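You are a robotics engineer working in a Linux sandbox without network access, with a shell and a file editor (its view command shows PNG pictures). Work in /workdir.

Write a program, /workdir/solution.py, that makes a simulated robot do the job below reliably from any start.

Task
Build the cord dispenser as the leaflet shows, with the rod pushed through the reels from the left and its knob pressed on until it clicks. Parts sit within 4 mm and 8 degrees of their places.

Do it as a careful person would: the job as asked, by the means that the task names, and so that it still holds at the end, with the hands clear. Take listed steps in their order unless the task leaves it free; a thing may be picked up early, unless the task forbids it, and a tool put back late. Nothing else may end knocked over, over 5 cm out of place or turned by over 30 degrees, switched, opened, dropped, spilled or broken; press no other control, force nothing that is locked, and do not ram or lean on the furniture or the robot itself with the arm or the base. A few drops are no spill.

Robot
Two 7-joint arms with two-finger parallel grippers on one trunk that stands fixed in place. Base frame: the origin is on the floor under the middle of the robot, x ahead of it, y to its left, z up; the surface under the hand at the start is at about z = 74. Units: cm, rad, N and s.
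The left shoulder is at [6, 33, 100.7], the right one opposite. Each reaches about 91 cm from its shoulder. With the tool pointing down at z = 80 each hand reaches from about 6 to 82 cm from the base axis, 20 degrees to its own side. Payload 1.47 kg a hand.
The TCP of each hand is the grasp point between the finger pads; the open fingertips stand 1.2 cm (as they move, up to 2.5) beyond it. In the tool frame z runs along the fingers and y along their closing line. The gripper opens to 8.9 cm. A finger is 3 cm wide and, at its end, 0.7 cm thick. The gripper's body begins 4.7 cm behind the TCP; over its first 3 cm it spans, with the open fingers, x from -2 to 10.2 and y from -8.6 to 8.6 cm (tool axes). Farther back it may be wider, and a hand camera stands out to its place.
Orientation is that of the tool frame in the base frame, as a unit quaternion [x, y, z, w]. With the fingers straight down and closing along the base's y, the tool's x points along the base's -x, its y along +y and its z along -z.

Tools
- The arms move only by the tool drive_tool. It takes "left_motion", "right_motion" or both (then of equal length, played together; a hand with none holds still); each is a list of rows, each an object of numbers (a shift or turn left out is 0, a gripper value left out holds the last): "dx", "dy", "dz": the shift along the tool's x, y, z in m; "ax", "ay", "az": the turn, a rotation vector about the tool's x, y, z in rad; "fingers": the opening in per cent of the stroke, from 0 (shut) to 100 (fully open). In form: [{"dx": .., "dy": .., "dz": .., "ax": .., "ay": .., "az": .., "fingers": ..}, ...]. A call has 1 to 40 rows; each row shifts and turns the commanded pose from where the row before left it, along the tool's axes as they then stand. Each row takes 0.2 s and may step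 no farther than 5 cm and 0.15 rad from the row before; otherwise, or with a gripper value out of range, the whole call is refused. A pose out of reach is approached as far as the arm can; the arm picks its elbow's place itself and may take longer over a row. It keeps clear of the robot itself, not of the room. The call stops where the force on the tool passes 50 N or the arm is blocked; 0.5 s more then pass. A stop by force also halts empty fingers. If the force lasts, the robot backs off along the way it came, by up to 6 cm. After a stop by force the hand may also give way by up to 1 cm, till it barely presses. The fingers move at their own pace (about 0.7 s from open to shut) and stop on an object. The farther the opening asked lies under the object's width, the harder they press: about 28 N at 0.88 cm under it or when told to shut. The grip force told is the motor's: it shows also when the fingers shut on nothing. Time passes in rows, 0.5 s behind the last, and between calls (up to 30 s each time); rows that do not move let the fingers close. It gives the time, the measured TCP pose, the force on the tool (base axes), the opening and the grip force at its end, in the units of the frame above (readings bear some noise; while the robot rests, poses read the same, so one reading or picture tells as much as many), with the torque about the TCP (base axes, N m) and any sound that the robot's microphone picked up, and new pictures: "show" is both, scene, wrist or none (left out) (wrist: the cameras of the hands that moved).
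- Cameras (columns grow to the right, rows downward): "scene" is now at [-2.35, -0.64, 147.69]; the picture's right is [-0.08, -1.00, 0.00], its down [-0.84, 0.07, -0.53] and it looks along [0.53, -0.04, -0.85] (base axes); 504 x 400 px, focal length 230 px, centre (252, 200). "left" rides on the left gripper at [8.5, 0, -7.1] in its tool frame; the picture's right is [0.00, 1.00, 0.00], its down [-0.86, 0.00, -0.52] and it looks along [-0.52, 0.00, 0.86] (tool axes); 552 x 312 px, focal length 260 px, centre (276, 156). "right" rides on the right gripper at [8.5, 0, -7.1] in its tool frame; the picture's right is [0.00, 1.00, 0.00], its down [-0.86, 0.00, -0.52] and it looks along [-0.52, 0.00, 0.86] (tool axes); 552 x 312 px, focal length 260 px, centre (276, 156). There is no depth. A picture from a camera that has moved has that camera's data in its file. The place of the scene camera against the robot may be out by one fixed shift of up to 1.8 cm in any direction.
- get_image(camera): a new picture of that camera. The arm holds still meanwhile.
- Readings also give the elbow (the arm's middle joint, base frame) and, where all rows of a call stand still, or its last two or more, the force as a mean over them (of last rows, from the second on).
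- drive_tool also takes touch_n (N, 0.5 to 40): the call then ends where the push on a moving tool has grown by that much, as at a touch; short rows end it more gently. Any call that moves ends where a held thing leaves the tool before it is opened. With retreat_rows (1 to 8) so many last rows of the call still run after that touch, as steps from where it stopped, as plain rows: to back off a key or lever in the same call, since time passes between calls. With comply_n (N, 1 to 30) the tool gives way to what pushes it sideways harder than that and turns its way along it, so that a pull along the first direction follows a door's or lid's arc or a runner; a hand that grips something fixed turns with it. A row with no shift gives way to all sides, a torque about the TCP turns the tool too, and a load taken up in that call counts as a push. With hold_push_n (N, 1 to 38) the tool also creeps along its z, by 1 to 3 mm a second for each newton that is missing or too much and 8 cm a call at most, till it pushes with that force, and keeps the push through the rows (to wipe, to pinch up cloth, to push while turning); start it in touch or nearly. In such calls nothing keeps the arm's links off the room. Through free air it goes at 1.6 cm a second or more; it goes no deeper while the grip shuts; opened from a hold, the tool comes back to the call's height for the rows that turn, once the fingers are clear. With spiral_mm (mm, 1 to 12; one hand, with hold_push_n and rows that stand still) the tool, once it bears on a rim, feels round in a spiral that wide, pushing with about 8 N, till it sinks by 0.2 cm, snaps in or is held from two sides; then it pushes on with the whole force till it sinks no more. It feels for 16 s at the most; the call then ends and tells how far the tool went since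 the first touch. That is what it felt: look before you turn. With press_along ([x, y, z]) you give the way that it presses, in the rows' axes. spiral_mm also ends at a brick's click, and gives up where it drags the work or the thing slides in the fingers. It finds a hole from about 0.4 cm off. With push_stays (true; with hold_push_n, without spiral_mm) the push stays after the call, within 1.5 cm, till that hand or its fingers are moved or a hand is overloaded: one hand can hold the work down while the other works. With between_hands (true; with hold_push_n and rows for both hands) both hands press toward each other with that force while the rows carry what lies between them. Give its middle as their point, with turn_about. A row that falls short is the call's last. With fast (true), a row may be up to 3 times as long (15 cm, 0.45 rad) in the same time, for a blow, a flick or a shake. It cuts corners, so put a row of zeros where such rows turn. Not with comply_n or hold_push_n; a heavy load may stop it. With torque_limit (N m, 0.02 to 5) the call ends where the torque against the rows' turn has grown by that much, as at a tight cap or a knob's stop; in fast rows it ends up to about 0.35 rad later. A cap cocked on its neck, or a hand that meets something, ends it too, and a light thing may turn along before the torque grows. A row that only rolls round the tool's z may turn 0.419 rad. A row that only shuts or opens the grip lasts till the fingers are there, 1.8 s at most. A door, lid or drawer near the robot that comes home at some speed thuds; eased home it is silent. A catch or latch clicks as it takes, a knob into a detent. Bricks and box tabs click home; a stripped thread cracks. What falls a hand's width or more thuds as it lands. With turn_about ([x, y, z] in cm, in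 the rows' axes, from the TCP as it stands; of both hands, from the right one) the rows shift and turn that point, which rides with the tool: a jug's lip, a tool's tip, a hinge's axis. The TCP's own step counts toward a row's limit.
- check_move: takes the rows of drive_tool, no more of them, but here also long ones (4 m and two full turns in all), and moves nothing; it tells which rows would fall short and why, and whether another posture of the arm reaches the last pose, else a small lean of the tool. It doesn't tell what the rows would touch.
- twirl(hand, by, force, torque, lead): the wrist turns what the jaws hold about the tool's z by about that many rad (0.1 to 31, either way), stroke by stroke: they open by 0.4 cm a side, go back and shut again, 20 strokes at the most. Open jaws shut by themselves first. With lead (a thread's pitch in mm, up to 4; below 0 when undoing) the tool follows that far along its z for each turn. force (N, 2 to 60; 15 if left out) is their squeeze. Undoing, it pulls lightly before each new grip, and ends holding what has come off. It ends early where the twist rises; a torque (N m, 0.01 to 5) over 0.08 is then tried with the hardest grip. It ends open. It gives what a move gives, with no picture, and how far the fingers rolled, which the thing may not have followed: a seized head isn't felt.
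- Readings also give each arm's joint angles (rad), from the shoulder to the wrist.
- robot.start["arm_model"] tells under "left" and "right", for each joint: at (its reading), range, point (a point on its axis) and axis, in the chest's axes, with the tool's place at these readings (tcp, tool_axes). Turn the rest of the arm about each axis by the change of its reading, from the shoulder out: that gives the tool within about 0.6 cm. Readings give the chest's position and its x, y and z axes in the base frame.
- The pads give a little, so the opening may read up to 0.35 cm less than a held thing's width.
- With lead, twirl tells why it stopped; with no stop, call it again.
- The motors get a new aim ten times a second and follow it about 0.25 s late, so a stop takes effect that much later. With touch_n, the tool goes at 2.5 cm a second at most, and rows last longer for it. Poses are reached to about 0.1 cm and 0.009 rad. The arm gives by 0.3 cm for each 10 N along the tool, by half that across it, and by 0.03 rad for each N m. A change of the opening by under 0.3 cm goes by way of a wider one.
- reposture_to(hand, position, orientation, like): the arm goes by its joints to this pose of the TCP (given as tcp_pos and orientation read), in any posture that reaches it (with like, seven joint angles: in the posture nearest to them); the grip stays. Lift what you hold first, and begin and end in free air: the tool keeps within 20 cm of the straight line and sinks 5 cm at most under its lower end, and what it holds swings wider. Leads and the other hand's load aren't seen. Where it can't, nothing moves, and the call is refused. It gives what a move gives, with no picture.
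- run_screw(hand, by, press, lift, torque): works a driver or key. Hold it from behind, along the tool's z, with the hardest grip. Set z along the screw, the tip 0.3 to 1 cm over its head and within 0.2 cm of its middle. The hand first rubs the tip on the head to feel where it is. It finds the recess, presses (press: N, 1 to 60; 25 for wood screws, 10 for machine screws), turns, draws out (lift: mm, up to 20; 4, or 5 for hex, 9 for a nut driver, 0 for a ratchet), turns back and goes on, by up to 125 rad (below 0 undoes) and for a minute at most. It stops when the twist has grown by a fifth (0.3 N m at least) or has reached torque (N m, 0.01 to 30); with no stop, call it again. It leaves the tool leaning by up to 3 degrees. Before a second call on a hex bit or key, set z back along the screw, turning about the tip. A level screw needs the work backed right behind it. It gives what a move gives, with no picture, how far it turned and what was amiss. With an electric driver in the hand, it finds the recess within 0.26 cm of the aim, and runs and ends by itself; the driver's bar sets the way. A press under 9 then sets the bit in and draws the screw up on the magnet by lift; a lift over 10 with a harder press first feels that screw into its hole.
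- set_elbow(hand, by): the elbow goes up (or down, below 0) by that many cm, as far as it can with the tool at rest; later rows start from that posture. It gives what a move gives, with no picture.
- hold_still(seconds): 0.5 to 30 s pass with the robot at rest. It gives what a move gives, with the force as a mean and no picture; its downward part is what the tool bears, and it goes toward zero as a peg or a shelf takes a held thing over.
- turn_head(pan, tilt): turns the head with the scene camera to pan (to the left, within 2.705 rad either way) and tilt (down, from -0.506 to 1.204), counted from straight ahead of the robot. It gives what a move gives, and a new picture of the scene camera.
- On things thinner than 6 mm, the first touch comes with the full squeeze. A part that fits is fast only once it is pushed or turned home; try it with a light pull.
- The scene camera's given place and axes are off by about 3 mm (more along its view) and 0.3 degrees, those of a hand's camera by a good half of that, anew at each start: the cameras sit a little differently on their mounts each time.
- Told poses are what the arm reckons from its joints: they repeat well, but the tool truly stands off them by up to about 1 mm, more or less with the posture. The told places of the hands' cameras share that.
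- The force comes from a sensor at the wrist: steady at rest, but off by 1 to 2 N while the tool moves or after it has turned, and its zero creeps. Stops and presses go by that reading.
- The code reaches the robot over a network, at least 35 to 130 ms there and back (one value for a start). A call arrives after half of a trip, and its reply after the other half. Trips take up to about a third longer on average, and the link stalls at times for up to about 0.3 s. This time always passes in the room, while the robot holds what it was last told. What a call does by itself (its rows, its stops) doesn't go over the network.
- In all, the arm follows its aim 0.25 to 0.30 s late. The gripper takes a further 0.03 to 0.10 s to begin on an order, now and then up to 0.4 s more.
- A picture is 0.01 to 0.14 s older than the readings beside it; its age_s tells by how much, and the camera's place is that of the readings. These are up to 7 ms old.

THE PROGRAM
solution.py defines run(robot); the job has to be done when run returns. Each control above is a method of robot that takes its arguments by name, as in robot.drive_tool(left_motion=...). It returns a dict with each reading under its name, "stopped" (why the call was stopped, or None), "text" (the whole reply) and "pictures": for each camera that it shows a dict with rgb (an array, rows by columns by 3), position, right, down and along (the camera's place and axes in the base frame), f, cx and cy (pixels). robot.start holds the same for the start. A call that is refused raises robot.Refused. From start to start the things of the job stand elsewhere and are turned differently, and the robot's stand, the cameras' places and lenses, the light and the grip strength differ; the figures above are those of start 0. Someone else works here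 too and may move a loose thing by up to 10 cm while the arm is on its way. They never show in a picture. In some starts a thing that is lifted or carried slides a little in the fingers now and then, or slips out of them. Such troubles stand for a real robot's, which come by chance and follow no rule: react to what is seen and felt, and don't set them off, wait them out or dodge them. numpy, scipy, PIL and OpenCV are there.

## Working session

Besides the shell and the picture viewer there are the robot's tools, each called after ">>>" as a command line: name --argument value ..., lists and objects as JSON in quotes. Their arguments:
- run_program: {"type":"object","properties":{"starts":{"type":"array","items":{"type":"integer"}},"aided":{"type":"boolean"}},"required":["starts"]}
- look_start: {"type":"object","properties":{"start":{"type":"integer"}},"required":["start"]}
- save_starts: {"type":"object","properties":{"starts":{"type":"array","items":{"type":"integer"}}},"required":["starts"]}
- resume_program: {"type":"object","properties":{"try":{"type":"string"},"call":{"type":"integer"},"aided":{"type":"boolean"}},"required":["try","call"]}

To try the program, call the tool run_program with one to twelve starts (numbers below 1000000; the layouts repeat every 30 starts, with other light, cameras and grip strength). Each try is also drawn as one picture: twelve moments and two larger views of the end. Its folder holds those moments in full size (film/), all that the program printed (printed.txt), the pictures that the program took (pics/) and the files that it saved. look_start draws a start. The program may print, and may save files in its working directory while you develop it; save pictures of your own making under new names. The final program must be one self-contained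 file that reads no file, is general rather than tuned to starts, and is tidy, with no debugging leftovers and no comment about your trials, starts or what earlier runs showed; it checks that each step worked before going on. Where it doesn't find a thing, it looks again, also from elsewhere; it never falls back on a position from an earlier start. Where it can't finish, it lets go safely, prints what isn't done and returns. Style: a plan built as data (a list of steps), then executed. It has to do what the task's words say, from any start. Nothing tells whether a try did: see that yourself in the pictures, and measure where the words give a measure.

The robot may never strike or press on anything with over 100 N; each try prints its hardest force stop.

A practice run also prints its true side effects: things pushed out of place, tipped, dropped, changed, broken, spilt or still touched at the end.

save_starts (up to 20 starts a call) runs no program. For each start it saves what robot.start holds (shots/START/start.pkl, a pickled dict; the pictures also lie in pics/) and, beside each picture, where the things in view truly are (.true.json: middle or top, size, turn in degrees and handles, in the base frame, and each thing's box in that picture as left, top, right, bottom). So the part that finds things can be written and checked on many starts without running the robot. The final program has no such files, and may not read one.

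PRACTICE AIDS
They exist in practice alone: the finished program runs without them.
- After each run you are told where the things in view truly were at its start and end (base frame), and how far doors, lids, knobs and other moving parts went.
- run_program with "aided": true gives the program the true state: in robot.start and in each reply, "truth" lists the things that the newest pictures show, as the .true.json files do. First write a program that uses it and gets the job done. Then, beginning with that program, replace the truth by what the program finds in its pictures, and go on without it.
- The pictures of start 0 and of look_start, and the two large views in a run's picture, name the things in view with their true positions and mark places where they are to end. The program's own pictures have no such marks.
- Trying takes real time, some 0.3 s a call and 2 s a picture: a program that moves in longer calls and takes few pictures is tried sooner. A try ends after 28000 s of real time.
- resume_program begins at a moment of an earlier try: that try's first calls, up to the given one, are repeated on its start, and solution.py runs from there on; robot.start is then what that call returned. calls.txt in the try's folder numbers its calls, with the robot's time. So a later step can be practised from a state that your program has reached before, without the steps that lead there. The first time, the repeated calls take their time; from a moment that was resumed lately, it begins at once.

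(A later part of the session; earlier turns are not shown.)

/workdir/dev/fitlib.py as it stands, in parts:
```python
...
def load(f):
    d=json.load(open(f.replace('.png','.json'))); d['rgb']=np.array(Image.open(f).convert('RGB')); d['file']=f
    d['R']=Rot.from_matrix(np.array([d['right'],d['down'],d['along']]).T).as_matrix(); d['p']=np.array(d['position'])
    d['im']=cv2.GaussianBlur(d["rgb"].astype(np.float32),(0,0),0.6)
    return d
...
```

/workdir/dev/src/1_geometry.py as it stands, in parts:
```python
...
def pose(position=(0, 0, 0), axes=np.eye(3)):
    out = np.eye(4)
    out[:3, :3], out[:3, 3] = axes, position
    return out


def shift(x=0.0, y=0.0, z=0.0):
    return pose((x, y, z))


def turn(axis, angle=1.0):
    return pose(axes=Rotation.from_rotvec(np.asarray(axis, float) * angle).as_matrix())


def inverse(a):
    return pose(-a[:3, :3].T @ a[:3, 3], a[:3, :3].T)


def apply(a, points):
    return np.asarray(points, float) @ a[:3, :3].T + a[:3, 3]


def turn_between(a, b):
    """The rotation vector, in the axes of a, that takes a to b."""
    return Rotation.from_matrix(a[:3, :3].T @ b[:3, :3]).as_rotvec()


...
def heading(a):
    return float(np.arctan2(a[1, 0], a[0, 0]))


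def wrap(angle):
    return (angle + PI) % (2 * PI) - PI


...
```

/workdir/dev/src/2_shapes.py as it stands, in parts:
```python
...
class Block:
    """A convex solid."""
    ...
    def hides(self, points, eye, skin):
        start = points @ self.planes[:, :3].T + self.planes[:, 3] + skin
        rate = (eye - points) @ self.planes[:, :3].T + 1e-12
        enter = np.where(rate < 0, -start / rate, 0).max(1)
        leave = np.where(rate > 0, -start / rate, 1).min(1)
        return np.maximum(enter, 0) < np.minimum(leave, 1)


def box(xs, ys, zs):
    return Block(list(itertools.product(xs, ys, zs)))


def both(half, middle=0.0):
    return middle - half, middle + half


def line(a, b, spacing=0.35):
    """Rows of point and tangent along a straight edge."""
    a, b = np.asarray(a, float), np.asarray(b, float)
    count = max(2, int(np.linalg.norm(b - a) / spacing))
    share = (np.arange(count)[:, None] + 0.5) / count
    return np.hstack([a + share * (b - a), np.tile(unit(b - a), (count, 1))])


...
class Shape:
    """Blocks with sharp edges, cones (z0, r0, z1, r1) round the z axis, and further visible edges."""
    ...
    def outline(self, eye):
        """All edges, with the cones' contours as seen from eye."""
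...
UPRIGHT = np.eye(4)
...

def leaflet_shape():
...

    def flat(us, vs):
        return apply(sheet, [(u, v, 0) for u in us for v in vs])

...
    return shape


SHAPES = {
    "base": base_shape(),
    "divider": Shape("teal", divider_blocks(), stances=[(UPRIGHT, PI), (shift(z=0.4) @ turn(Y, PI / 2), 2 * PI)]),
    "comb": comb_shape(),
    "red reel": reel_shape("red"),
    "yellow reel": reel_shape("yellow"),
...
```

View /tmp/a.png

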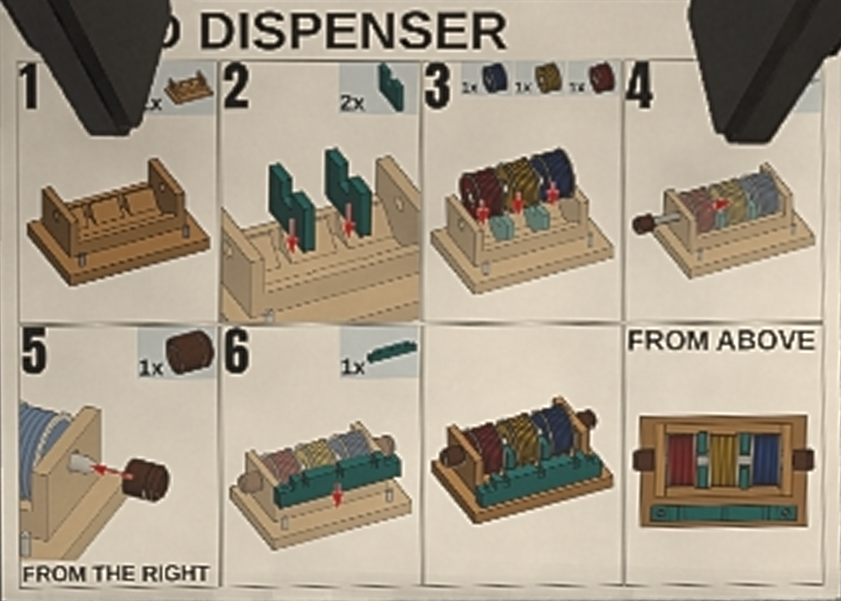

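```bash
cd /workdir; ls dev dev/src; python3 - <<'E'
s=open('dev/src/2_shapes.py').read()
a=s.index('def leaflet_shape'); b=s.index('SHAPES = {')
s=s[:a]+'''def leaflet_shape():
    """A leaning sheet, known by its frame lines and by where its drawings are strongly coloured."""
    sheet = shift(0, -9.15, 0.68) @ turn(X, 1.05)

    def flat(us, vs):
        return apply(sheet, [(u, v, 0) for u in us for v in vs])

    drawings = (((-19, -11), (16.5, 21)), ((-7.5, -2.5), (17.5, 22.5)), ((2, 7.5), (19.2, 22.5)),
                ((-14.7, -12.6), (4.8, 7)), ((-12.6, -10.4), (11.4, 13.4)), ((-7.2, -1), (4.9, 7.3)),
                ((1.3, 9.2), (4.3, 9.2)), ((11, 19.5), (3.6, 9.2)))
    stand = Block(np.vstack([flat(both(21), (-0.7, 30)), [(-21, 9.6, 0), (21, 9.6, 0)]]))
    shape = Shape("print", [stand], paint=[flat(us, vs) for us, vs in drawings], stances=[(UPRIGHT, 2 * PI)])
    shape.edges = np.vstack([line(*flat(both(20), [v]), 0.7) for v in (0.3, 13.8, 27)] +
                            [line(*flat([u], (0.7, 27)), 0.7) for u in (-21, -10.1, 0, 10.1, 21)])
    return shape


'''+s[b:]
open('dev/src/2_shapes.py','w').write(s)
E
cat > dev/src/3_vision.py <<'E'

# ---------------------------------------------------------------- pictures

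CAMERA_MOUNT = pose((8.5, 0, -7.056), Rotation.from_rotvec((-0.4258, -0.4258, 1.5277)).as_matrix())

# Hue range in degrees and the saturation from which a pixel counts half.
COLOURS = {"wood": (22, 38, 0.28), "brown": (8, 34, 0.24), "red": (-18, 10, 0.36), "yellow": (38, 60, 0.45),
           "green": (105, 155, 0.28), "teal": (163, 200, 0.24), "blue": (208, 240, 0.28), "print": (-30, 330, 0.36)}

ON_TABLE = np.array([3, 3, 0.1, 0.003, 0.003, 0.5])
LOOSE = np.array([1, 1, 1, 0.25, 0.25, 0.25])
IN_FINGERS = np.array([0.6, 0.02, 0.6, 0.004, 0.2, 0.004])


def fingertip(opening):
    """How far the fingertips stand beyond the TCP."""
    return float(np.interp(opening, (0, 1.8, 3.6, 5.3, 6.2, 7.1, 8, 8.9), (2.45, 2.5, 2.43, 2.24, 2.06, 1.83, 1.55, 1.2)))


def finger_blocks(opening):
    tip, half, blocks = fingertip(opening), opening / 2, []
    for s in (1, -1):
        blocks.append(box(both(1.5), (half * s, (half + 0.75) * s), (tip - 5.2, tip)))
        blocks.append(box(both(0.9), (half * s + 0.1 * s, (half + 1.4) * s), (tip - 5.5, tip - 2.3)))
        blocks.append(Block([(x, y * s, z) for x in both(1.9) for y, z in (
            (half + 0.3, tip - 4.9), (half + 1.9, tip - 4.9), (half + 4.1, tip - 7), (half + 4.1, -10), (0.3, -10))]))
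    return blocks


class View:
    """A picture with its camera's pose and the solids (pose, blocks) that stand in front of things."""

    def __init__(self, picture, camera, screens=()):
        self.rgb = np.asarray(picture["rgb"])
        self.camera, self.eye, self.screens = camera, camera[:3, 3], list(screens)
        self.focal, self.centre = picture["f"], np.array([picture["cx"], picture["cy"]]) - 0.5
        self.height, self.width = self.rgb.shape[:2]
        self.smooth = cv2.GaussianBlur(self.rgb.astype(np.float32), (0, 0), 0.6)
        self.open = self.uncovered(self.screens)
        top, low = self.smooth.max(2), self.smooth.min(2)
        grey = self.smooth[(top - low < 0.35 * top) & (top > 45) & (top < 245) & self.open]
        if len(grey) < 500:
            grey = np.full((1, 3), 128.0)
        self.level = float(np.median(grey))
        tint = np.median(grey / grey.mean(1, keepdims=True), axis=0).astype(np.float32)
        self.hsv = cv2.cvtColor(self.smooth / tint, cv2.COLOR_RGB2HSV)
        self.masks = {}

    def project(self, points):
        local = (points - self.eye) @ self.camera[:3, :3]
        return local[:, :2] / np.maximum(local[:, 2:], 0.5) * self.focal + self.centre

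    def on_level(self, pixels, z):
        """Where the rays through these pixels meet the height z."""
        rays = np.c_[(np.atleast_2d(pixels) - self.centre) / self.focal, np.ones(len(np.atleast_2d(pixels)))]
        rays = rays @ self.camera[:3, :3].T
        return self.eye + rays * (z - self.eye[2]) / np.minimum(rays[:, 2:], -0.02)

    def within(self, pixels, margin=2):
        return ((pixels >= margin) & (pixels < np.array([self.width, self.height]) - 1 - margin)).all(1)

    def draw(self, place, corner_sets, scale=1.0):
        canvas = np.zeros((int(self.height * scale), int(self.width * scale)), np.uint8)
        for corners in corner_sets:
            points = apply(place, corners)
            if ((points - self.eye) @ self.camera[:3, 2]).max() > 1:
                pixels = ((self.project(points) + 0.5) * scale - 0.5) * 8
                cv2.fillConvexPoly(canvas, cv2.convexHull(np.round(pixels).astype(np.int32)), 1, shift=3)
        return canvas

    def uncovered(self, solids):
        covered = np.zeros((self.height, self.width), np.uint8)
        for place, blocks in solids:
            covered |= self.draw(place, [block.corners for block in blocks])
        return cv2.dilate(covered, np.ones((3, 3), np.uint8)) == 0

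    def mask(self, colour):
        """How much each pixel is of this colour, from 0 to 1."""
        if colour not in self.masks:
            low, high, strength = COLOURS[colour]
            hue, saturation, value = np.moveaxis(self.hsv, 2, 0)
            hue = (hue + 30) % 360 - 30
            self.masks[colour] = (np.clip(np.minimum(hue - low, high - hue) / 4 + 0.5, 0, 1)
                                  * np.clip((saturation - strength) / 0.16 + 0.5, 0, 1)
                                  * np.clip((value - 8) / 10, 0, 1)).astype(np.float32)
        return self.masks[colour]

    def edge_offsets(self, pixels, normals, reach):
        """Along each normal: the offset of the likeliest edge within reach, and its strength."""
        steps = np.arange(-reach - 1, reach + 1.01, 0.5)
        profile = 0
        for aside in (-1, 0, 1):
            at = pixels + aside * normals[:, ::-1] * (1, -1)
            grid = (at[:, None] + steps[None, :, None] * normals[:, None]).astype(np.float32)
            profile = profile + cv2.remap(self.smooth, grid[..., 0], grid[..., 1], cv2.INTER_LINEAR,
                                          borderMode=cv2.BORDER_REPLICATE) / 3
        slope = np.linalg.norm(profile[:, 2:] - profile[:, :-2], axis=2) * 110 / self.level
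        steps = steps[1:-1]
        peak = (slope[:, 1:-1] >= slope[:, :-2]) & (slope[:, 1:-1] >= slope[:, 2:])
        best = (peak * np.sqrt(slope[:, 1:-1]) * np.exp(-0.5 * (steps[1:-1] / reach) ** 2)).argmax(1) + 1
        rows = np.arange(len(slope))
        a, b, c = (slope[rows, best + k] for k in (-1, 0, 1))
        offsets = steps[best] + 0.5 * np.clip(0.5 * (a - c) / np.minimum(a - 2 * b + c, -1e-6), -1, 1)
        return offsets, peak[rows, best - 1] * np.clip((b - 2.5) / 9, 0, 1)


def hidden(points, eye, solids, skin):
    out = np.zeros(len(points), bool)
    for place, blocks in solids:
        back = inverse(place)
        local, local_eye = apply(back, points), apply(back, eye)
        for block in blocks:
            out |= block.hides(local, local_eye, skin)
    return out


def visible_edges(shape, place, view, others):
    """Rows of point and tangent, in the shape's frame, of the edges that the view shows."""
    rows = shape.outline(apply(inverse(place), view.eye))
    points = apply(place, rows[:, :3])
    keep = view.within(view.project(points)) & ((points - view.eye) @ view.camera[:3, 2] > 2)
    rows, points = rows[keep], points[keep]
    return rows[~(hidden(points, view.eye, [(place, shape.blocks)], 0.05)
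                  | hidden(points, view.eye, list(others) + view.screens, -0.03))]


def edge_matches(rows, place, view, reach):
    points = apply(place, rows[:, :3])
    pixels = view.project(points)
    along = view.project(points + 0.01 * rows[:, 3:] @ place[:3, :3].T) - pixels
    normals = along[:, ::-1] * (-1, 1) / (np.linalg.norm(along, axis=1, keepdims=True) + 1e-12)
    offsets, strength = view.edge_offsets(pixels, normals, reach)
    return pixels + offsets[:, None] * normals, normals, offsets, strength


def refine(shape, place, views, spread, axes=np.eye(3), others=(), reaches=(5, 3, 2, 1.5), anchor=None):
    """Moves the shape onto the views' edges. spread tells how far it may shift and turn along axes from anchor."""
    anchor = place if anchor is None else anchor
    for reach in reaches:
        matches = []
        for view in views:
            rows = visible_edges(shape, place, view, others)
            if len(rows) > 5:
                matches.append((view, rows[:, :3]) + edge_matches(rows, place, view, reach))
        for _ in range(3):
            middle = apply(place, shape.middle)
            drift = np.r_[(middle - apply(anchor, shape.middle)) @ axes,
                          anchor[:3, :3] @ turn_between(anchor, place) @ axes]
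            normal, gradient = np.diag(spread ** -2.0), drift / spread ** 2
            for view, local, targets, normals, _, strength in matches:
                points = apply(place, local)
                seen = (points - view.eye) @ view.camera[:3, :3]
                residual = ((view.project(points) - targets) * normals).sum(1)
                push = np.c_[normals, -(normals * seen[:, :2]).sum(1) / seen[:, 2]] * view.focal / seen[:, 2:]
                push = push @ view.camera[:3, :3].T
                jacobian = np.hstack([push @ axes, np.cross(points - middle, push) @ axes])
                weight = strength / (1 + (residual / max(0.5, reach / 3)) ** 2) * min(1, 60 / len(points)) / 0.3
                normal = normal + jacobian.T @ (jacobian * weight[:, None])
                gradient = gradient + jacobian.T @ (weight * residual)
            step = -np.linalg.solve(normal, gradient)
            place = pose(middle + axes @ step[:3]) @ turn(axes @ step[3:]) @ pose(-middle) @ place
    return place


def agreement(shape, place, view, others=()):
    """From 0 to 1: how well edges and colour in the view bear the shape out. None if too little of it shows."""
    rows = visible_edges(shape, place, view, others)
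    if len(rows) < 0.12 * len(shape.edges):
        return None
    _, _, offsets, strength = edge_matches(rows, place, view, 3)
    edges = np.mean(strength / (1 + offsets ** 4))
    depth = np.linalg.norm(apply(place, shape.middle) - view.eye)
    in_front = [(p, [b for b in blocks if np.linalg.norm(apply(p, b.middle) - view.eye) < depth]) for p, blocks in others]
    area = (view.draw(place, shape.paint) > 0) & view.open & view.uncovered(in_front)
    if area.sum() < 25:
        return None
    return float(edges * min(1.0, view.mask(shape.colour)[area].mean() / 0.55))


def outline_votes(shape, place, view, evidence, scale, reach):
    """Slides the shape's outline over the colour evidence: the best score and the place that gives it."""
    inside = view.draw(place, shape.paint, scale)
    if inside.sum() < 6:
        return -1.0, place
    x, y, w, h = cv2.boundingRect(inside)
    rim = max(2, int(0.12 * np.sqrt(inside.sum())))
    inside = np.pad(inside[y:y + h, x:x + w], rim)
    band = cv2.dilate(inside, np.ones((2 * rim + 1,) * 2, np.uint8)) - inside
    template = (inside / inside.sum() - 0.6 * band / band.sum()).astype(np.float32)
    pad = reach + rim
    window = cv2.copyMakeBorder(evidence, pad, pad, pad, pad, cv2.BORDER_CONSTANT)[y:y + h + 2 * pad, x:x + w + 2 * pad]
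    _, score, _, best = cv2.minMaxLoc(cv2.matchTemplate(window, template, cv2.TM_CCORR))
    middle = apply(place, shape.middle)
    moved = view.on_level(view.project(middle[None]) + (np.array(best) - reach) / scale, middle[2])[0]
    return score, pose(moved - middle) @ place


def colour_spots(shape, view, mask):
    """The middles of the patches of a mask that are large enough for the shape and lie over the table."""
    count, _, stats, centres = cv2.connectedComponentsWithStats((mask > 0.5).astype(np.uint8))
    spots = []
    for area, centre in zip(stats[1:, cv2.CC_STAT_AREA], centres[1:]):
        spot = view.on_level(centre, TABLE + 1.5)[0]
        size = area * (np.linalg.norm(spot - view.eye) / view.focal) ** 2
        if size > min(0.35 * shape.radius ** 2, 6) and all(a < v < b for v, (a, b) in zip(spot, TABLE_AREA)):
            spots.append((size, spot))
    return [spot for _, spot in sorted(spots, key=lambda item: -item[0])]


def candidates(shape, view, stances, others=(), near=None, radius=14, keep=4):
    """Rough poses of a shape on the table, from the patches of its colour that no other thing explains."""
    free = view.open & view.uncovered(others)
    mask = view.mask(shape.colour) * free
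    spots = [s for s in colour_spots(shape, view, mask) if near is None or np.hypot(*(s - near)[:2]) < radius][:7]
    scale = 0.5 if shape.radius > 5 else 1.0
    evidence = cv2.resize(np.where(free, mask, 0.3).astype(np.float32), None, fx=scale, fy=scale, interpolation=cv2.INTER_AREA)
    found = []
    for spot, (stance, period) in itertools.product(spots, stances):
        reach = int(min(0.6 * shape.radius, 5) * view.focal / np.linalg.norm(spot - view.eye) * scale) + 1
        paint_middle = np.vstack(shape.paint).mean(0)
        for yaw in np.arange(0, period, PI / 18) if period else [0]:
            place = turn(Z, yaw) @ stance
            place = shift(*(spot - apply(place, paint_middle))[:2], TABLE) @ place
            found.append(outline_votes(shape, place, view, evidence, scale, reach))
    chosen = []
    for score, place in sorted(found, key=lambda item: -item[0]):
        if score > 0.15 and len(chosen) < keep and all(
                gap(place, p) > 2 or np.linalg.norm(turn_between(place, p)) > 0.45 for p in chosen):
            chosen.append(place)
    return chosen


def finger_edges(opening):
    """The edges that the fingers show against the background."""
    half, tip, rows = opening / 2, fingertip(opening) - 0.15, []
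    for s in (1, -1):
        rows += [line((1.5, (half + 0.25) * s, tip), (1.5, (half + 0.68) * s, tip), 0.09),
                 line((1.5, (half + 0.765) * s, tip - 0.15), (1.5, (half + 0.765) * s, tip - 2), 0.13),
                 line((1.1, half * s, tip), (-1.2, half * s, tip), 0.16),
                 line((-1.443, half * s, tip - 0.3), (-1.443, half * s, tip - 2.8), 0.17),
                 line((0.8, (half + 1.386) * s, tip - 2.6), (0.8, (half + 1.386) * s, tip - 4.4), 0.15)]
    return np.vstack(rows)


def camera_on_fingers(pictures, opening):
    """The camera's true pose in the tool frame, from pictures of the open fingers, and how well they fit."""
    fingers = Shape(None, cones=[(-9, 0.1, -8.9, 0.1)], marks=[finger_edges(opening)])
    fingers.middle = CAMERA_MOUNT[:3, 3]
    views = [View(picture, CAMERA_MOUNT) for picture in pictures]
    place = refine(fingers, UPRIGHT, views, np.array([0.4, 0.4, 0.4, 0.003, 0.003, 0.003]),
                   reaches=(12, 9, 6, 4, 3, 2, 1.5))
    fits = [edge_matches(fingers.edges, place, view, 3)[2:] for view in views]
    return inverse(place) @ CAMERA_MOUNT, float(np.mean([s / (1 + o ** 4) for o, s in fits]))

E
cat > dev/t_vis.py <<'E'
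import sys,json,pickle,time
exec(''.join(open(f'/workdir/dev/src/{f}.py').read() for f in ('1_geometry','2_shapes','3_vision')))
np.set_printoptions(precision=2,suppress=True,linewidth=170)
NM={'base':'dispenser base','comb':'cord comb','red reel':'red cord reel','yellow reel':'yellow cord reel','blue reel':'blue cord reel','knob':'rod knob','rest':'parts rest','yellow case':'yellow sample case'}
for i in map(int,sys.argv[1:]):
    s=pickle.load(open(f'/workdir/shots/{i}/start.pkl','rb'))
    for h in ('left','right'):
        t0=time.time(); pic=s['pictures'][h]; m,q=camera_on_fingers([pic],s[h+'_opening'])
        tool=pose(s[h+'_tcp_pos'],Rotation.from_quat(s[h+'_orientation']).as_matrix())
        v=View(pic,tool@m,[(tool,finger_blocks(s[h+'_opening']))])
        T={t['name']:t for t in json.load(open(f'/workdir/shots/{i}/pics/000_{h}.true.json'))['things']}
        out=f'{i} {h} cal {q:.2f}'
        for n,tn in NM.items():
            sh=SHAPES[n]; R=[]
            for c in candidates(sh,v,sh.stances[:1]):
                p=refine(sh,c,[v],ON_TABLE); R.append((agreement(sh,p,v) or 0,p))
            R.sort(key=lambda r:-r[0])
            good=lambda p: tn in T and np.hypot(*(p[:2,3]-T[tn]['centre'][:2]))<.8 and (n not in('base','comb','rest') or abs(wrap((heading(p)-np.radians(T[tn]['yaw']))*(1 if n=='base' else 2)))<.1)
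            g=max([a for a,p in R if good(p)],default=0); b=max([a for a,p in R if not good(p)],default=0)
            out+=f' | {n[:4]} '+(f'{g:.2f}' if tn in T else ' -- ')+f'/{b:.2f}'
        print(out,f'{time.time()-t0:.0f}s')
E
export OMP_NUM_THREADS=1 OPENBLAS_NUM_THREADS=1; python3 dev/t_vis.py 0 1 2 3 4 5 6 7 8 9 10 11
```

```text
dev:
base.py
fit_base.py
fit_fing.py
fit_rest.py
fitlib.py
mont.py
src

dev/src:
1_geometry.py
2_shapes.py
0 left cal 0.89 | base 0.76/0.40 | comb 0.00/0.21 | red  0.00/0.00 | yell 0.00/0.15 | blue 0.83/0.00 | knob 0.88/0.58 | rest 0.60/0.55 | yell 0.00/0.22 1s
0 right cal 0.85 | base 0.76/0.41 | comb 0.00/0.42 | red  0.83/0.00 | yell 0.96/0.33 | blue 0.89/0.00 | knob 0.00/0.38 | rest 0.00/0.48 | yell 0.79/0.23 1s
1 left cal 0.87 | base 0.83/0.51 | comb 0.92/0.35 | red  0.83/0.00 | yell 0.87/0.00 | blue 0.76/0.00 | knob 0.89/0.62 | rest 0.75/0.55 | yell 0.00/0.41 1s
1 right cal 0.86 | base 0.82/0.46 | comb 0.00/0.19 | red  0.99/0.00 | yell 0.78/0.39 | blue 0.85/0.00 | knob 0.88/0.56 | rest 0.00/0.58 | yell 0.84/0.32 1s
2 left cal 0.87 | base 0.77/0.34 | comb 0.85/0.21 | red  0.00/0.00 | yell 0.90/0.00 | blue 0.85/0.00 | knob 0.00/0.55 | rest 0.81/0.66 | yell 0.00/0.43 1s
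2 right cal 0.85 | base 0.79/0.48 | comb 0.77/0.20 | red  0.89/0.00 | yell 0.88/0.26 | blue 0.85/0.00 | knob 0.87/0.32 | rest 0.00/0.64 | yell 0.76/0.36 1s
3 left cal 0.89 | base 0.82/0.55 | comb 0.00/0.34 | red  0.00/0.00 | yell 0.00/0.13 | blue 0.00/0.00 | knob 0.00/0.52 | rest 0.00/0.59 | yell 0.00/0.13 1s
3 right cal 0.87 | base 0.76/0.43 | comb 0.00/0.27 | red  0.87/0.00 | yell 0.89/0.32 | blue 0.95/0.00 | knob 0.00/0.52 | rest 0.00/0.48 | yell 0.75/0.33 1s
4 left cal 0.83 | base 0.76/0.42 | comb 0.00/0.40 | red  0.00/0.00 | yell 0.75/0.00 | blue 0.79/0.00 | knob 0.00/0.52 | rest 0.78/0.68 | yell 0.00/0.33 1s
4 right cal 0.85 | base 0.79/0.50 | comb 0.63/0.27 | red  0.87/0.00 | yell 0.72/0.32 | blue 0.91/0.00 | knob 0.00/0.70 | rest 0.00/0.26 | yell 0.51/0.37 1s
5 left cal 0.89 | base 0.86/0.36 | comb 0.85/0.26 | red  0.00/0.00 | yell 0.78/0.00 | blue 0.75/0.25 | knob 0.00/0.58 | rest 0.75/0.50 | yell 0.00/0.46 1s
5 right cal 0.86 | base 0.00/0.30 | comb 0.80/0.29 | red  0.86/0.00 | yell 0.82/0.29 | blue 0.91/0.00 | knob 0.00/0.52 | rest 0.00/0.28 | yell 0.66/0.40 1s
6 left cal 0.76 | base 0.70/0.37 | comb 0.00/0.21 | red  0.00/0.00 | yell 0.75/0.00 | blue 0.00/0.00 | knob 0.00/0.50 | rest 0.81/0.60 | yell 0.00/0.36 1s
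6 right cal 0.80 | base 0.73/0.36 | comb 0.00/0.30 | red  0.00/0.00 | yell 0.93/0.21 | blue 0.93/0.00 | knob 0.00/0.53 | rest 0.00/0.61 | yell 0.69/0.20 1s
7 left cal 0.88 | base 0.78/0.46 | comb 0.74/0.15 | red  0.00/0.00 | yell 0.81/0.00 | blue 0.00/0.00 | knob 0.82/0.59 | rest 0.50/0.36 | yell 0.00/0.38 1s
7 right cal 0.74 | base 0.74/0.45 | comb 0.00/0.61 | red  0.85/0.00 | yell 0.84/0.41 | blue 0.95/0.00 | knob 0.00/0.65 | rest 0.00/0.72 | yell 0.86/0.36 1s
8 left cal 0.88 | base 0.81/0.57 | comb 0.90/0.25 | red  0.00/0.00 | yell 0.64/0.00 | blue 0.82/0.00 | knob 0.91/0.39 | rest 0.72/0.55 | yell 0.00/0.61 0s
8 right cal 0.83 | base 0.80/0.27 | comb 0.65/0.14 | red  0.88/0.00 | yell 0.79/0.36 | blue 0.86/0.00 | knob 0.84/0.26 | rest 0.00/0.38 | yell 0.83/0.41 0s
9 left cal 0.86 | base 0.68/0.42 | comb 0.81/0.18 | red  0.84/0.00 | yell 0.87/0.36 | blue 0.83/0.00 | knob 0.91/0.62 | rest 0.55/0.69 | yell 0.00/0.39 1s
9 right cal 0.85 | base 0.84/0.36 | comb 0.00/0.47 | red  0.92/0.00 | yell 0.90/0.27 | blue 0.98/0.00 | knob 0.90/0.64 | rest 0.00/0.66 | yell 0.79/0.40 1s
10 left cal 0.85 | base 0.83/0.50 | comb 0.00/0.30 | red  0.00/0.00 | yell 0.87/0.00 | blue 0.00/0.00 | knob 0.90/0.40 | rest 0.67/0.67 | yell 0.00/0.29 1s
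10 right cal 0.82 | base 0.88/0.48 | comb 0.00/0.50 | red  0.86/0.00 | yell 0.92/0.27 | blue 0.00/0.00 | knob 0.00/0.67 | rest 0.00/0.62 | yell 0.68/0.26 1s
11 left cal 0.85 | base 0.71/0.34 | comb 0.00/0.15 | red  0.00/0.00 | yell 0.86/0.00 | blue 0.82/0.00 | knob 0.00/0.56 | rest 0.00/0.67 | yell 0.00/0.41 1s
11 right cal 0.87 | base 0.69/0.35 | comb 0.00/0.53 | red  0.90/0.00 | yell 0.84/0.37 | blue 0.88/0.00 | knob 0.00/0.56 | rest 0.00/0.70 | yell 0.84/0.00 1s
```

```bash
cd /workdir && ls -la . dev dev/src runs && cat dev/src/1_geometry.py dev/src/2_shapes.py
```

```text
.:
total 48
drwxr-xr-x  7 agent agent 4096 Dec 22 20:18 .
drwxr-xr-x 22 root  root  4096 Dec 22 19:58 ..
-rw-r--r--  1 agent agent 2151 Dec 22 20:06 all_truth.txt
drwxr-xr-x  3 agent agent 4096 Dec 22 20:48 dev
drwxr-xr-x  2 agent agent 4096 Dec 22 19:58 pics
drwxr-xr-x  7 agent agent 4096 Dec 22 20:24 runs
drwxr-xr-x 32 agent agent 4096 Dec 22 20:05 shots
-rw-r--r--  1 agent agent 6135 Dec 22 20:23 solution.py
drwxr-xr-x  3 agent agent 4096 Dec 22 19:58 start0
-rw-r--r--  1 agent agent  925 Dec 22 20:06 tt.py

dev:
total 48
drwxr-xr-x 3 agent agent 4096 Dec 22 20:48 .
drwxr-xr-x 7 agent agent 4096 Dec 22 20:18 ..
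-rw-r--r-- 1 agent agent 4066 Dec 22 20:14 base.py
-rw-r--r-- 1 agent agent 2043 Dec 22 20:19 fit_base.py
-rw-r--r-- 1 agent agent 1420 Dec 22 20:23 fit_fing.py
-rw-r--r-- 1 agent agent 4693 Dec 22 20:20 fit_rest.py
-rw-r--r-- 1 agent agent 5908 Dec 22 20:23 fitlib.py
-rw-r--r-- 1 agent agent  501 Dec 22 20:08 mont.py
drwxr-xr-x 2 agent agent 4096 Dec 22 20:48 src
-rw-r--r-- 1 agent agent 1578 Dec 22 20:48 t_vis.py

dev/src:
total 40
drwxr-xr-x 2 agent agent  4096 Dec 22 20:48 .
drwxr-xr-x 3 agent agent  4096 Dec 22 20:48 ..
-rw-r--r-- 1 agent agent  2056 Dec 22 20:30 1_geometry.py
-rw-r--r-- 1 agent agent  8344 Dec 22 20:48 2_shapes.py
-rw-r--r-- 1 agent agent 13838 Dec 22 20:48 3_vision.py

runs:
total 28
drwxr-xr-x 7 agent agent 4096 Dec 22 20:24 .
drwxr-xr-x 7 agent agent 4096 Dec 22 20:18 ..
drwxr-xr-x 3 agent agent 4096 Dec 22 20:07 003_start3
drwxr-xr-x 4 agent agent 4096 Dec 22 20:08 004_start3
drwxr-xr-x 4 agent agent 4096 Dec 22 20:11 005_start3
drwxr-xr-x 4 agent agent 4096 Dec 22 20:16 006_start3
drwxr-xr-x 4 agent agent 4096 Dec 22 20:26 007_start18
"""Builds the cord dispenser: base, dividers, reels, rod, knob and comb, in the leaflet's order.

Lengths are in cm and angles in rad. A pose is a 4 x 4 matrix. Parts are found by fitting their
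shapes to the pictures of the hand cameras, which are first calibrated on their own fingers.
"""
import itertools

import cv2
import numpy as np
from scipy.spatial import ConvexHull
from scipy.spatial.transform import Rotation

PI = np.pi
TABLE = 74.0
TABLE_AREA = ((20.0, 90.0), (-60.0, 48.0))
X, Y, Z = np.eye(3)


class Trouble(Exception):
    """A step did not work out and has to be tried again."""


# ---------------------------------------------------------------- poses

def unit(v):
    return np.asarray(v, float) / np.linalg.norm(v)


def pose(position=(0, 0, 0), axes=np.eye(3)):
    out = np.eye(4)
    out[:3, :3], out[:3, 3] = axes, position
    return out


def shift(x=0.0, y=0.0, z=0.0):
    return pose((x, y, z))


def turn(axis, angle=1.0):
    return pose(axes=Rotation.from_rotvec(np.asarray(axis, float) * angle).as_matrix())


def inverse(a):
    return pose(-a[:3, :3].T @ a[:3, 3], a[:3, :3].T)


def apply(a, points):
    return np.asarray(points, float) @ a[:3, :3].T + a[:3, 3]


def turn_between(a, b):
    """The rotation vector, in the axes of a, that takes a to b."""
    return Rotation.from_matrix(a[:3, :3].T @ b[:3, :3]).as_rotvec()


def gap(a, b):
    return float(np.linalg.norm(a[:3, 3] - b[:3, 3]))


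def angle_between(u, v):
    return float(np.arccos(np.clip(unit(u) @ unit(v), -1, 1)))


def heading(a):
    return float(np.arctan2(a[1, 0], a[0, 0]))


def wrap(angle):
    return (angle + PI) % (2 * PI) - PI


def blend(a, b, share):
    between = a @ turn(turn_between(a, b), share)
    return pose(a[:3, 3] + share * (b[:3, 3] - a[:3, 3]), between[:3, :3])


def frame(origin, z, x_hint):
    """The pose at origin with the given z axis and its x axis nearest to x_hint."""
    z = unit(z)
    y = unit(np.cross(z, x_hint))
    return pose(origin, np.column_stack([np.cross(y, z), y, z]))


DOWN = turn(Y, PI)


# ---------------------------------------------------------------- shapes

class Block:
    """A convex solid."""

    def __init__(self, corners):
        self.corners = np.asarray(corners, float)
        planes = ConvexHull(self.corners).equations
        self.planes = planes[np.unique(planes.round(4) + 0.0, axis=0, return_index=True)[1]]
        self.middle = self.corners.mean(0)
        self.radius = np.linalg.norm(self.corners - self.middle, axis=1).max()

    def distance(self, points):
        return (points @ self.planes[:, :3].T + self.planes[:, 3]).max(1)

    def edges(self):
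        on = np.abs(self.corners @ self.planes[:, :3].T + self.planes[:, 3]) < 1e-3
        return [(self.corners[i], self.corners[j]) for i, j in itertools.combinations(range(len(on)), 2)
                if (on[i] & on[j]).sum() >= 2]

    def hides(self, points, eye, skin):
        start = points @ self.planes[:, :3].T + self.planes[:, 3] + skin
        rate = (eye - points) @ self.planes[:, :3].T + 1e-12
        enter = np.where(rate < 0, -start / rate, 0).max(1)
        leave = np.where(rate > 0, -start / rate, 1).min(1)
        return np.maximum(enter, 0) < np.minimum(leave, 1)


def box(xs, ys, zs):
    return Block(list(itertools.product(xs, ys, zs)))


def both(half, middle=0.0):
    return middle - half, middle + half


def line(a, b, spacing=0.35):
    """Rows of point and tangent along a straight edge."""
    a, b = np.asarray(a, float), np.asarray(b, float)
    count = max(2, int(np.linalg.norm(b - a) / spacing))
    share = (np.arange(count)[:, None] + 0.5) / count
    return np.hstack([a + share * (b - a), np.tile(unit(b - a), (count, 1))])


def ring(radius, z, count=0, place=np.eye(4)):
    """Rows of point and tangent along a circle round the z axis of place."""
    count = count or max(14, int(radius * 20))
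    t = np.arange(count) * 2 * PI / count
    c, s, zero = np.cos(t), np.sin(t), np.zeros(count)
    return np.hstack([apply(place, np.c_[radius * c, radius * s, zero + z]), np.c_[-s, c, zero] @ place[:3, :3].T])


class Shape:
    """Blocks with sharp edges, cones (z0, r0, z1, r1) round the z axis, and further visible edges."""

    def __init__(self, colour, blocks=(), cones=(), marks=(), stances=(), paint=None):
        self.colour, self.cones, self.stances = colour, cones, stances
        edges = list(marks)
        for block in blocks:
            rows = np.vstack([line(a, b) for a, b in block.edges()])
            for other in blocks:
                if other is not block:
                    rows = rows[other.distance(rows[:, :3]) > 0.01]
            edges.append(rows)
        self.edges = np.vstack(edges)
        self.blocks = list(blocks) + [Block(np.vstack([ring(r0, z0, 16), ring(r1, z1, 16)])[:, :3])
                                      for z0, r0, z1, r1 in cones]
        self.corners = np.vstack([block.corners for block in self.blocks])
        self.middle = (self.corners.min(0) + self.corners.max(0)) / 2
        self.radius = np.linalg.norm(self.corners - self.middle, axis=1).max()
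        self.paint = paint or [block.corners for block in self.blocks]

    def outline(self, eye):
        """All edges, with the cones' contours as seen from eye."""
        rows = [self.edges]
        away = max(np.hypot(eye[0], eye[1]), 1e-6)
        toward = np.array([eye[0], eye[1], 0]) / away
        for z0, r0, z1, r1 in self.cones:
            cos = (r0 + (r1 - r0) * (eye[2] - z0) / (z1 - z0)) / away
            if abs(cos) < 1:
                for side in (1, -1):
                    out = cos * toward + side * np.sqrt(1 - cos * cos) * np.cross(Z, toward)
                    rows.append(line(z0 * Z + r0 * out, z1 * Z + r1 * out, 0.25))
        return np.vstack(rows)


# The base's x points to its right, y to its back and z up from the table.
AXLE_Y, AXLE_Z = 1.15, 4.9
PLATE_Z, WALL_X, WALL_Z, RAIL_Y, RAIL_Z = 1.4, 7.0, 6.2, 3.7, 3.3
SLOT_X, BAY_X, PIN_X, PIN_Y = 2.15, 4.27, 6.4, -4.25
REEL_R, REEL_W, REEL_Z = 2.8, 3.0, 4.6
ROD_LENGTH, KNOB_R, KNOB_LENGTH = 15.6, 1.1, 2.2
ALONG_AXLE = shift(0, AXLE_Y, AXLE_Z) @ turn(Y, PI / 2)
UPRIGHT = np.eye(4)


def base_shape():
    blocks, marks = [box(both(8.5), both(5.65), (0.15, PLATE_Z))], []
    for s in (1, -1):
        blocks.append(box((6 * s, WALL_X * s), both(RAIL_Y, AXLE_Y), (PLATE_Z, WALL_Z)))
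        blocks.append(box(both(6), (AXLE_Y + 2.9 * s, AXLE_Y + RAIL_Y * s), (PLATE_Z, RAIL_Z)))
        for span in ((-6, -SLOT_X - 0.44), both(SLOT_X - 0.44), (SLOT_X + 0.44, 6)):
            blocks.append(Block([(x, AXLE_Y + y * s, z) for x in span
                                 for y, z in ((0.97, 1.48), (2.9, 1.48), (2.9, RAIL_Z))]))
        marks += [ring(0.54, 6 * s, place=ALONG_AXLE), ring(0.68, WALL_X * s, place=ALONG_AXLE)]
    return Shape("wood", blocks, marks=marks, stances=[(UPRIGHT, 2 * PI)])


def divider_blocks(place=UPRIGHT):
    spans = (((-2.85, -0.8), 3.7), ((-0.8, 0.8), 2.4), ((0.8, 2.85), 3.7))
    return [Block(apply(place, box(both(0.4), ys, (0, top)).corners)) for ys, top in spans]


def comb_shape():
    teeth = [box((a * s, b * s), both(0.8), (2, 3)) for a, b in ((0.3, 3.95), (4.55, 5.5)) for s in (1, -1)]
    holes = [ring(0.34, z, place=shift(PIN_X * s)) for s in (1, -1) for z in (0, 2)]
    return Shape("teal", [box(both(7.4), both(0.8), (0, 2))] + teeth, marks=holes,
                 stances=[(UPRIGHT, PI), (shift(z=0.8) @ turn(X, PI / 2), 2 * PI), (shift(z=3) @ turn(X, PI), PI)])


def reel_shape(colour):
    half = REEL_W / 2
    faces = [ring(r, z) for r in (REEL_R, 2.35, 1.11, 0.69) for z in both(half)]
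    cones = [(-half, REEL_R, 0.2 - half, REEL_R), (0.2 - half, 2.6, half - 0.2, 2.6), (half - 0.2, REEL_R, half, REEL_R)]
    paint = [np.vstack([ring(2.5, z, 16) for z in both(half - 0.1)])[:, :3]]
    return Shape(colour, cones=cones, marks=faces, paint=paint,
                 stances=[(shift(z=half), 0), (shift(z=REEL_R) @ turn(Y, PI / 2), PI)])


def knob_shape(cones=(), marks=(), stances=()):
    """The knob and the rod's head have their open face at z = 0 and their closed end below it."""
    own = [(-KNOB_LENGTH, 0.82, -1.85, KNOB_R), (-1.85, KNOB_R, 0, KNOB_R)]
    rims = [ring(0.82, -KNOB_LENGTH), ring(KNOB_R, -1.85), ring(KNOB_R, 0)]
    shape = Shape("brown", cones=own + list(cones), marks=rims + list(marks), stances=stances)
    shape.paint = shape.paint[:2]
    return shape


def leaflet_shape():
    """A leaning sheet, known by its frame lines and by where its drawings are strongly coloured."""
    sheet = shift(0, -9.15, 0.68) @ turn(X, 1.05)

    def flat(us, vs):
        return apply(sheet, [(u, v, 0) for u in us for v in vs])

    drawings = (((-19, -11), (16.5, 21)), ((-7.5, -2.5), (17.5, 22.5)), ((2, 7.5), (19.2, 22.5)),
                ((-14.7, -12.6), (4.8, 7)), ((-12.6, -10.4), (11.4, 13.4)), ((-7.2, -1), (4.9, 7.3)),
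                ((1.3, 9.2), (4.3, 9.2)), ((11, 19.5), (3.6, 9.2)))
    stand = Block(np.vstack([flat(both(21), (-0.7, 30)), [(-21, 9.6, 0), (21, 9.6, 0)]]))
    shape = Shape("print", [stand], paint=[flat(us, vs) for us, vs in drawings], stances=[(UPRIGHT, 2 * PI)])
    shape.edges = np.vstack([line(*flat(both(20), [v]), 0.7) for v in (0.3, 13.8, 27)] +
                            [line(*flat([u], (0.7, 27)), 0.7) for u in (-21, -10.1, 0, 10.1, 21)])
    return shape


SHAPES = {
    "base": base_shape(),
    "divider": Shape("teal", divider_blocks(), stances=[(UPRIGHT, PI), (shift(z=0.4) @ turn(Y, PI / 2), 2 * PI)]),
    "comb": comb_shape(),
    "red reel": reel_shape("red"),
    "yellow reel": reel_shape("yellow"),
    "blue reel": reel_shape("blue"),
    "knob": knob_shape(stances=[(DOWN, 0)]),
    "rod": knob_shape([(0, 0.49, ROD_LENGTH - 0.7, 0.49), (ROD_LENGTH - 0.7, 0.49, ROD_LENGTH, 0.18)],
                      [ring(0.18, ROD_LENGTH, 8)], [(shift(z=KNOB_R) @ turn(Y, PI / 2 + 0.04), 2 * PI)]),
    "rest": Shape("brown", [box(both(7.5), both(5.5), (0, 0.8))], stances=[(UPRIGHT, 2 * PI)]),
    "leaflet": leaflet_shape(),
    "yellow case": Shape("yellow", [box(both(3.8), both(2.3), (0, 1.7))], stances=[(UPRIGHT, PI)]),
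    "green case": Shape("green", [box(both(3.8), both(2.3), (0, 1.7))], stances=[(UPRIGHT, PI)]),
}
ON_REST = {"divider 1": shift(3.5, -2.27, 0.8), "divider 2": shift(-3.5, -2.27, 0.8),
           "rod": shift(-7.9, 3.7, 2.7) @ turn(Y, PI / 2)}
```

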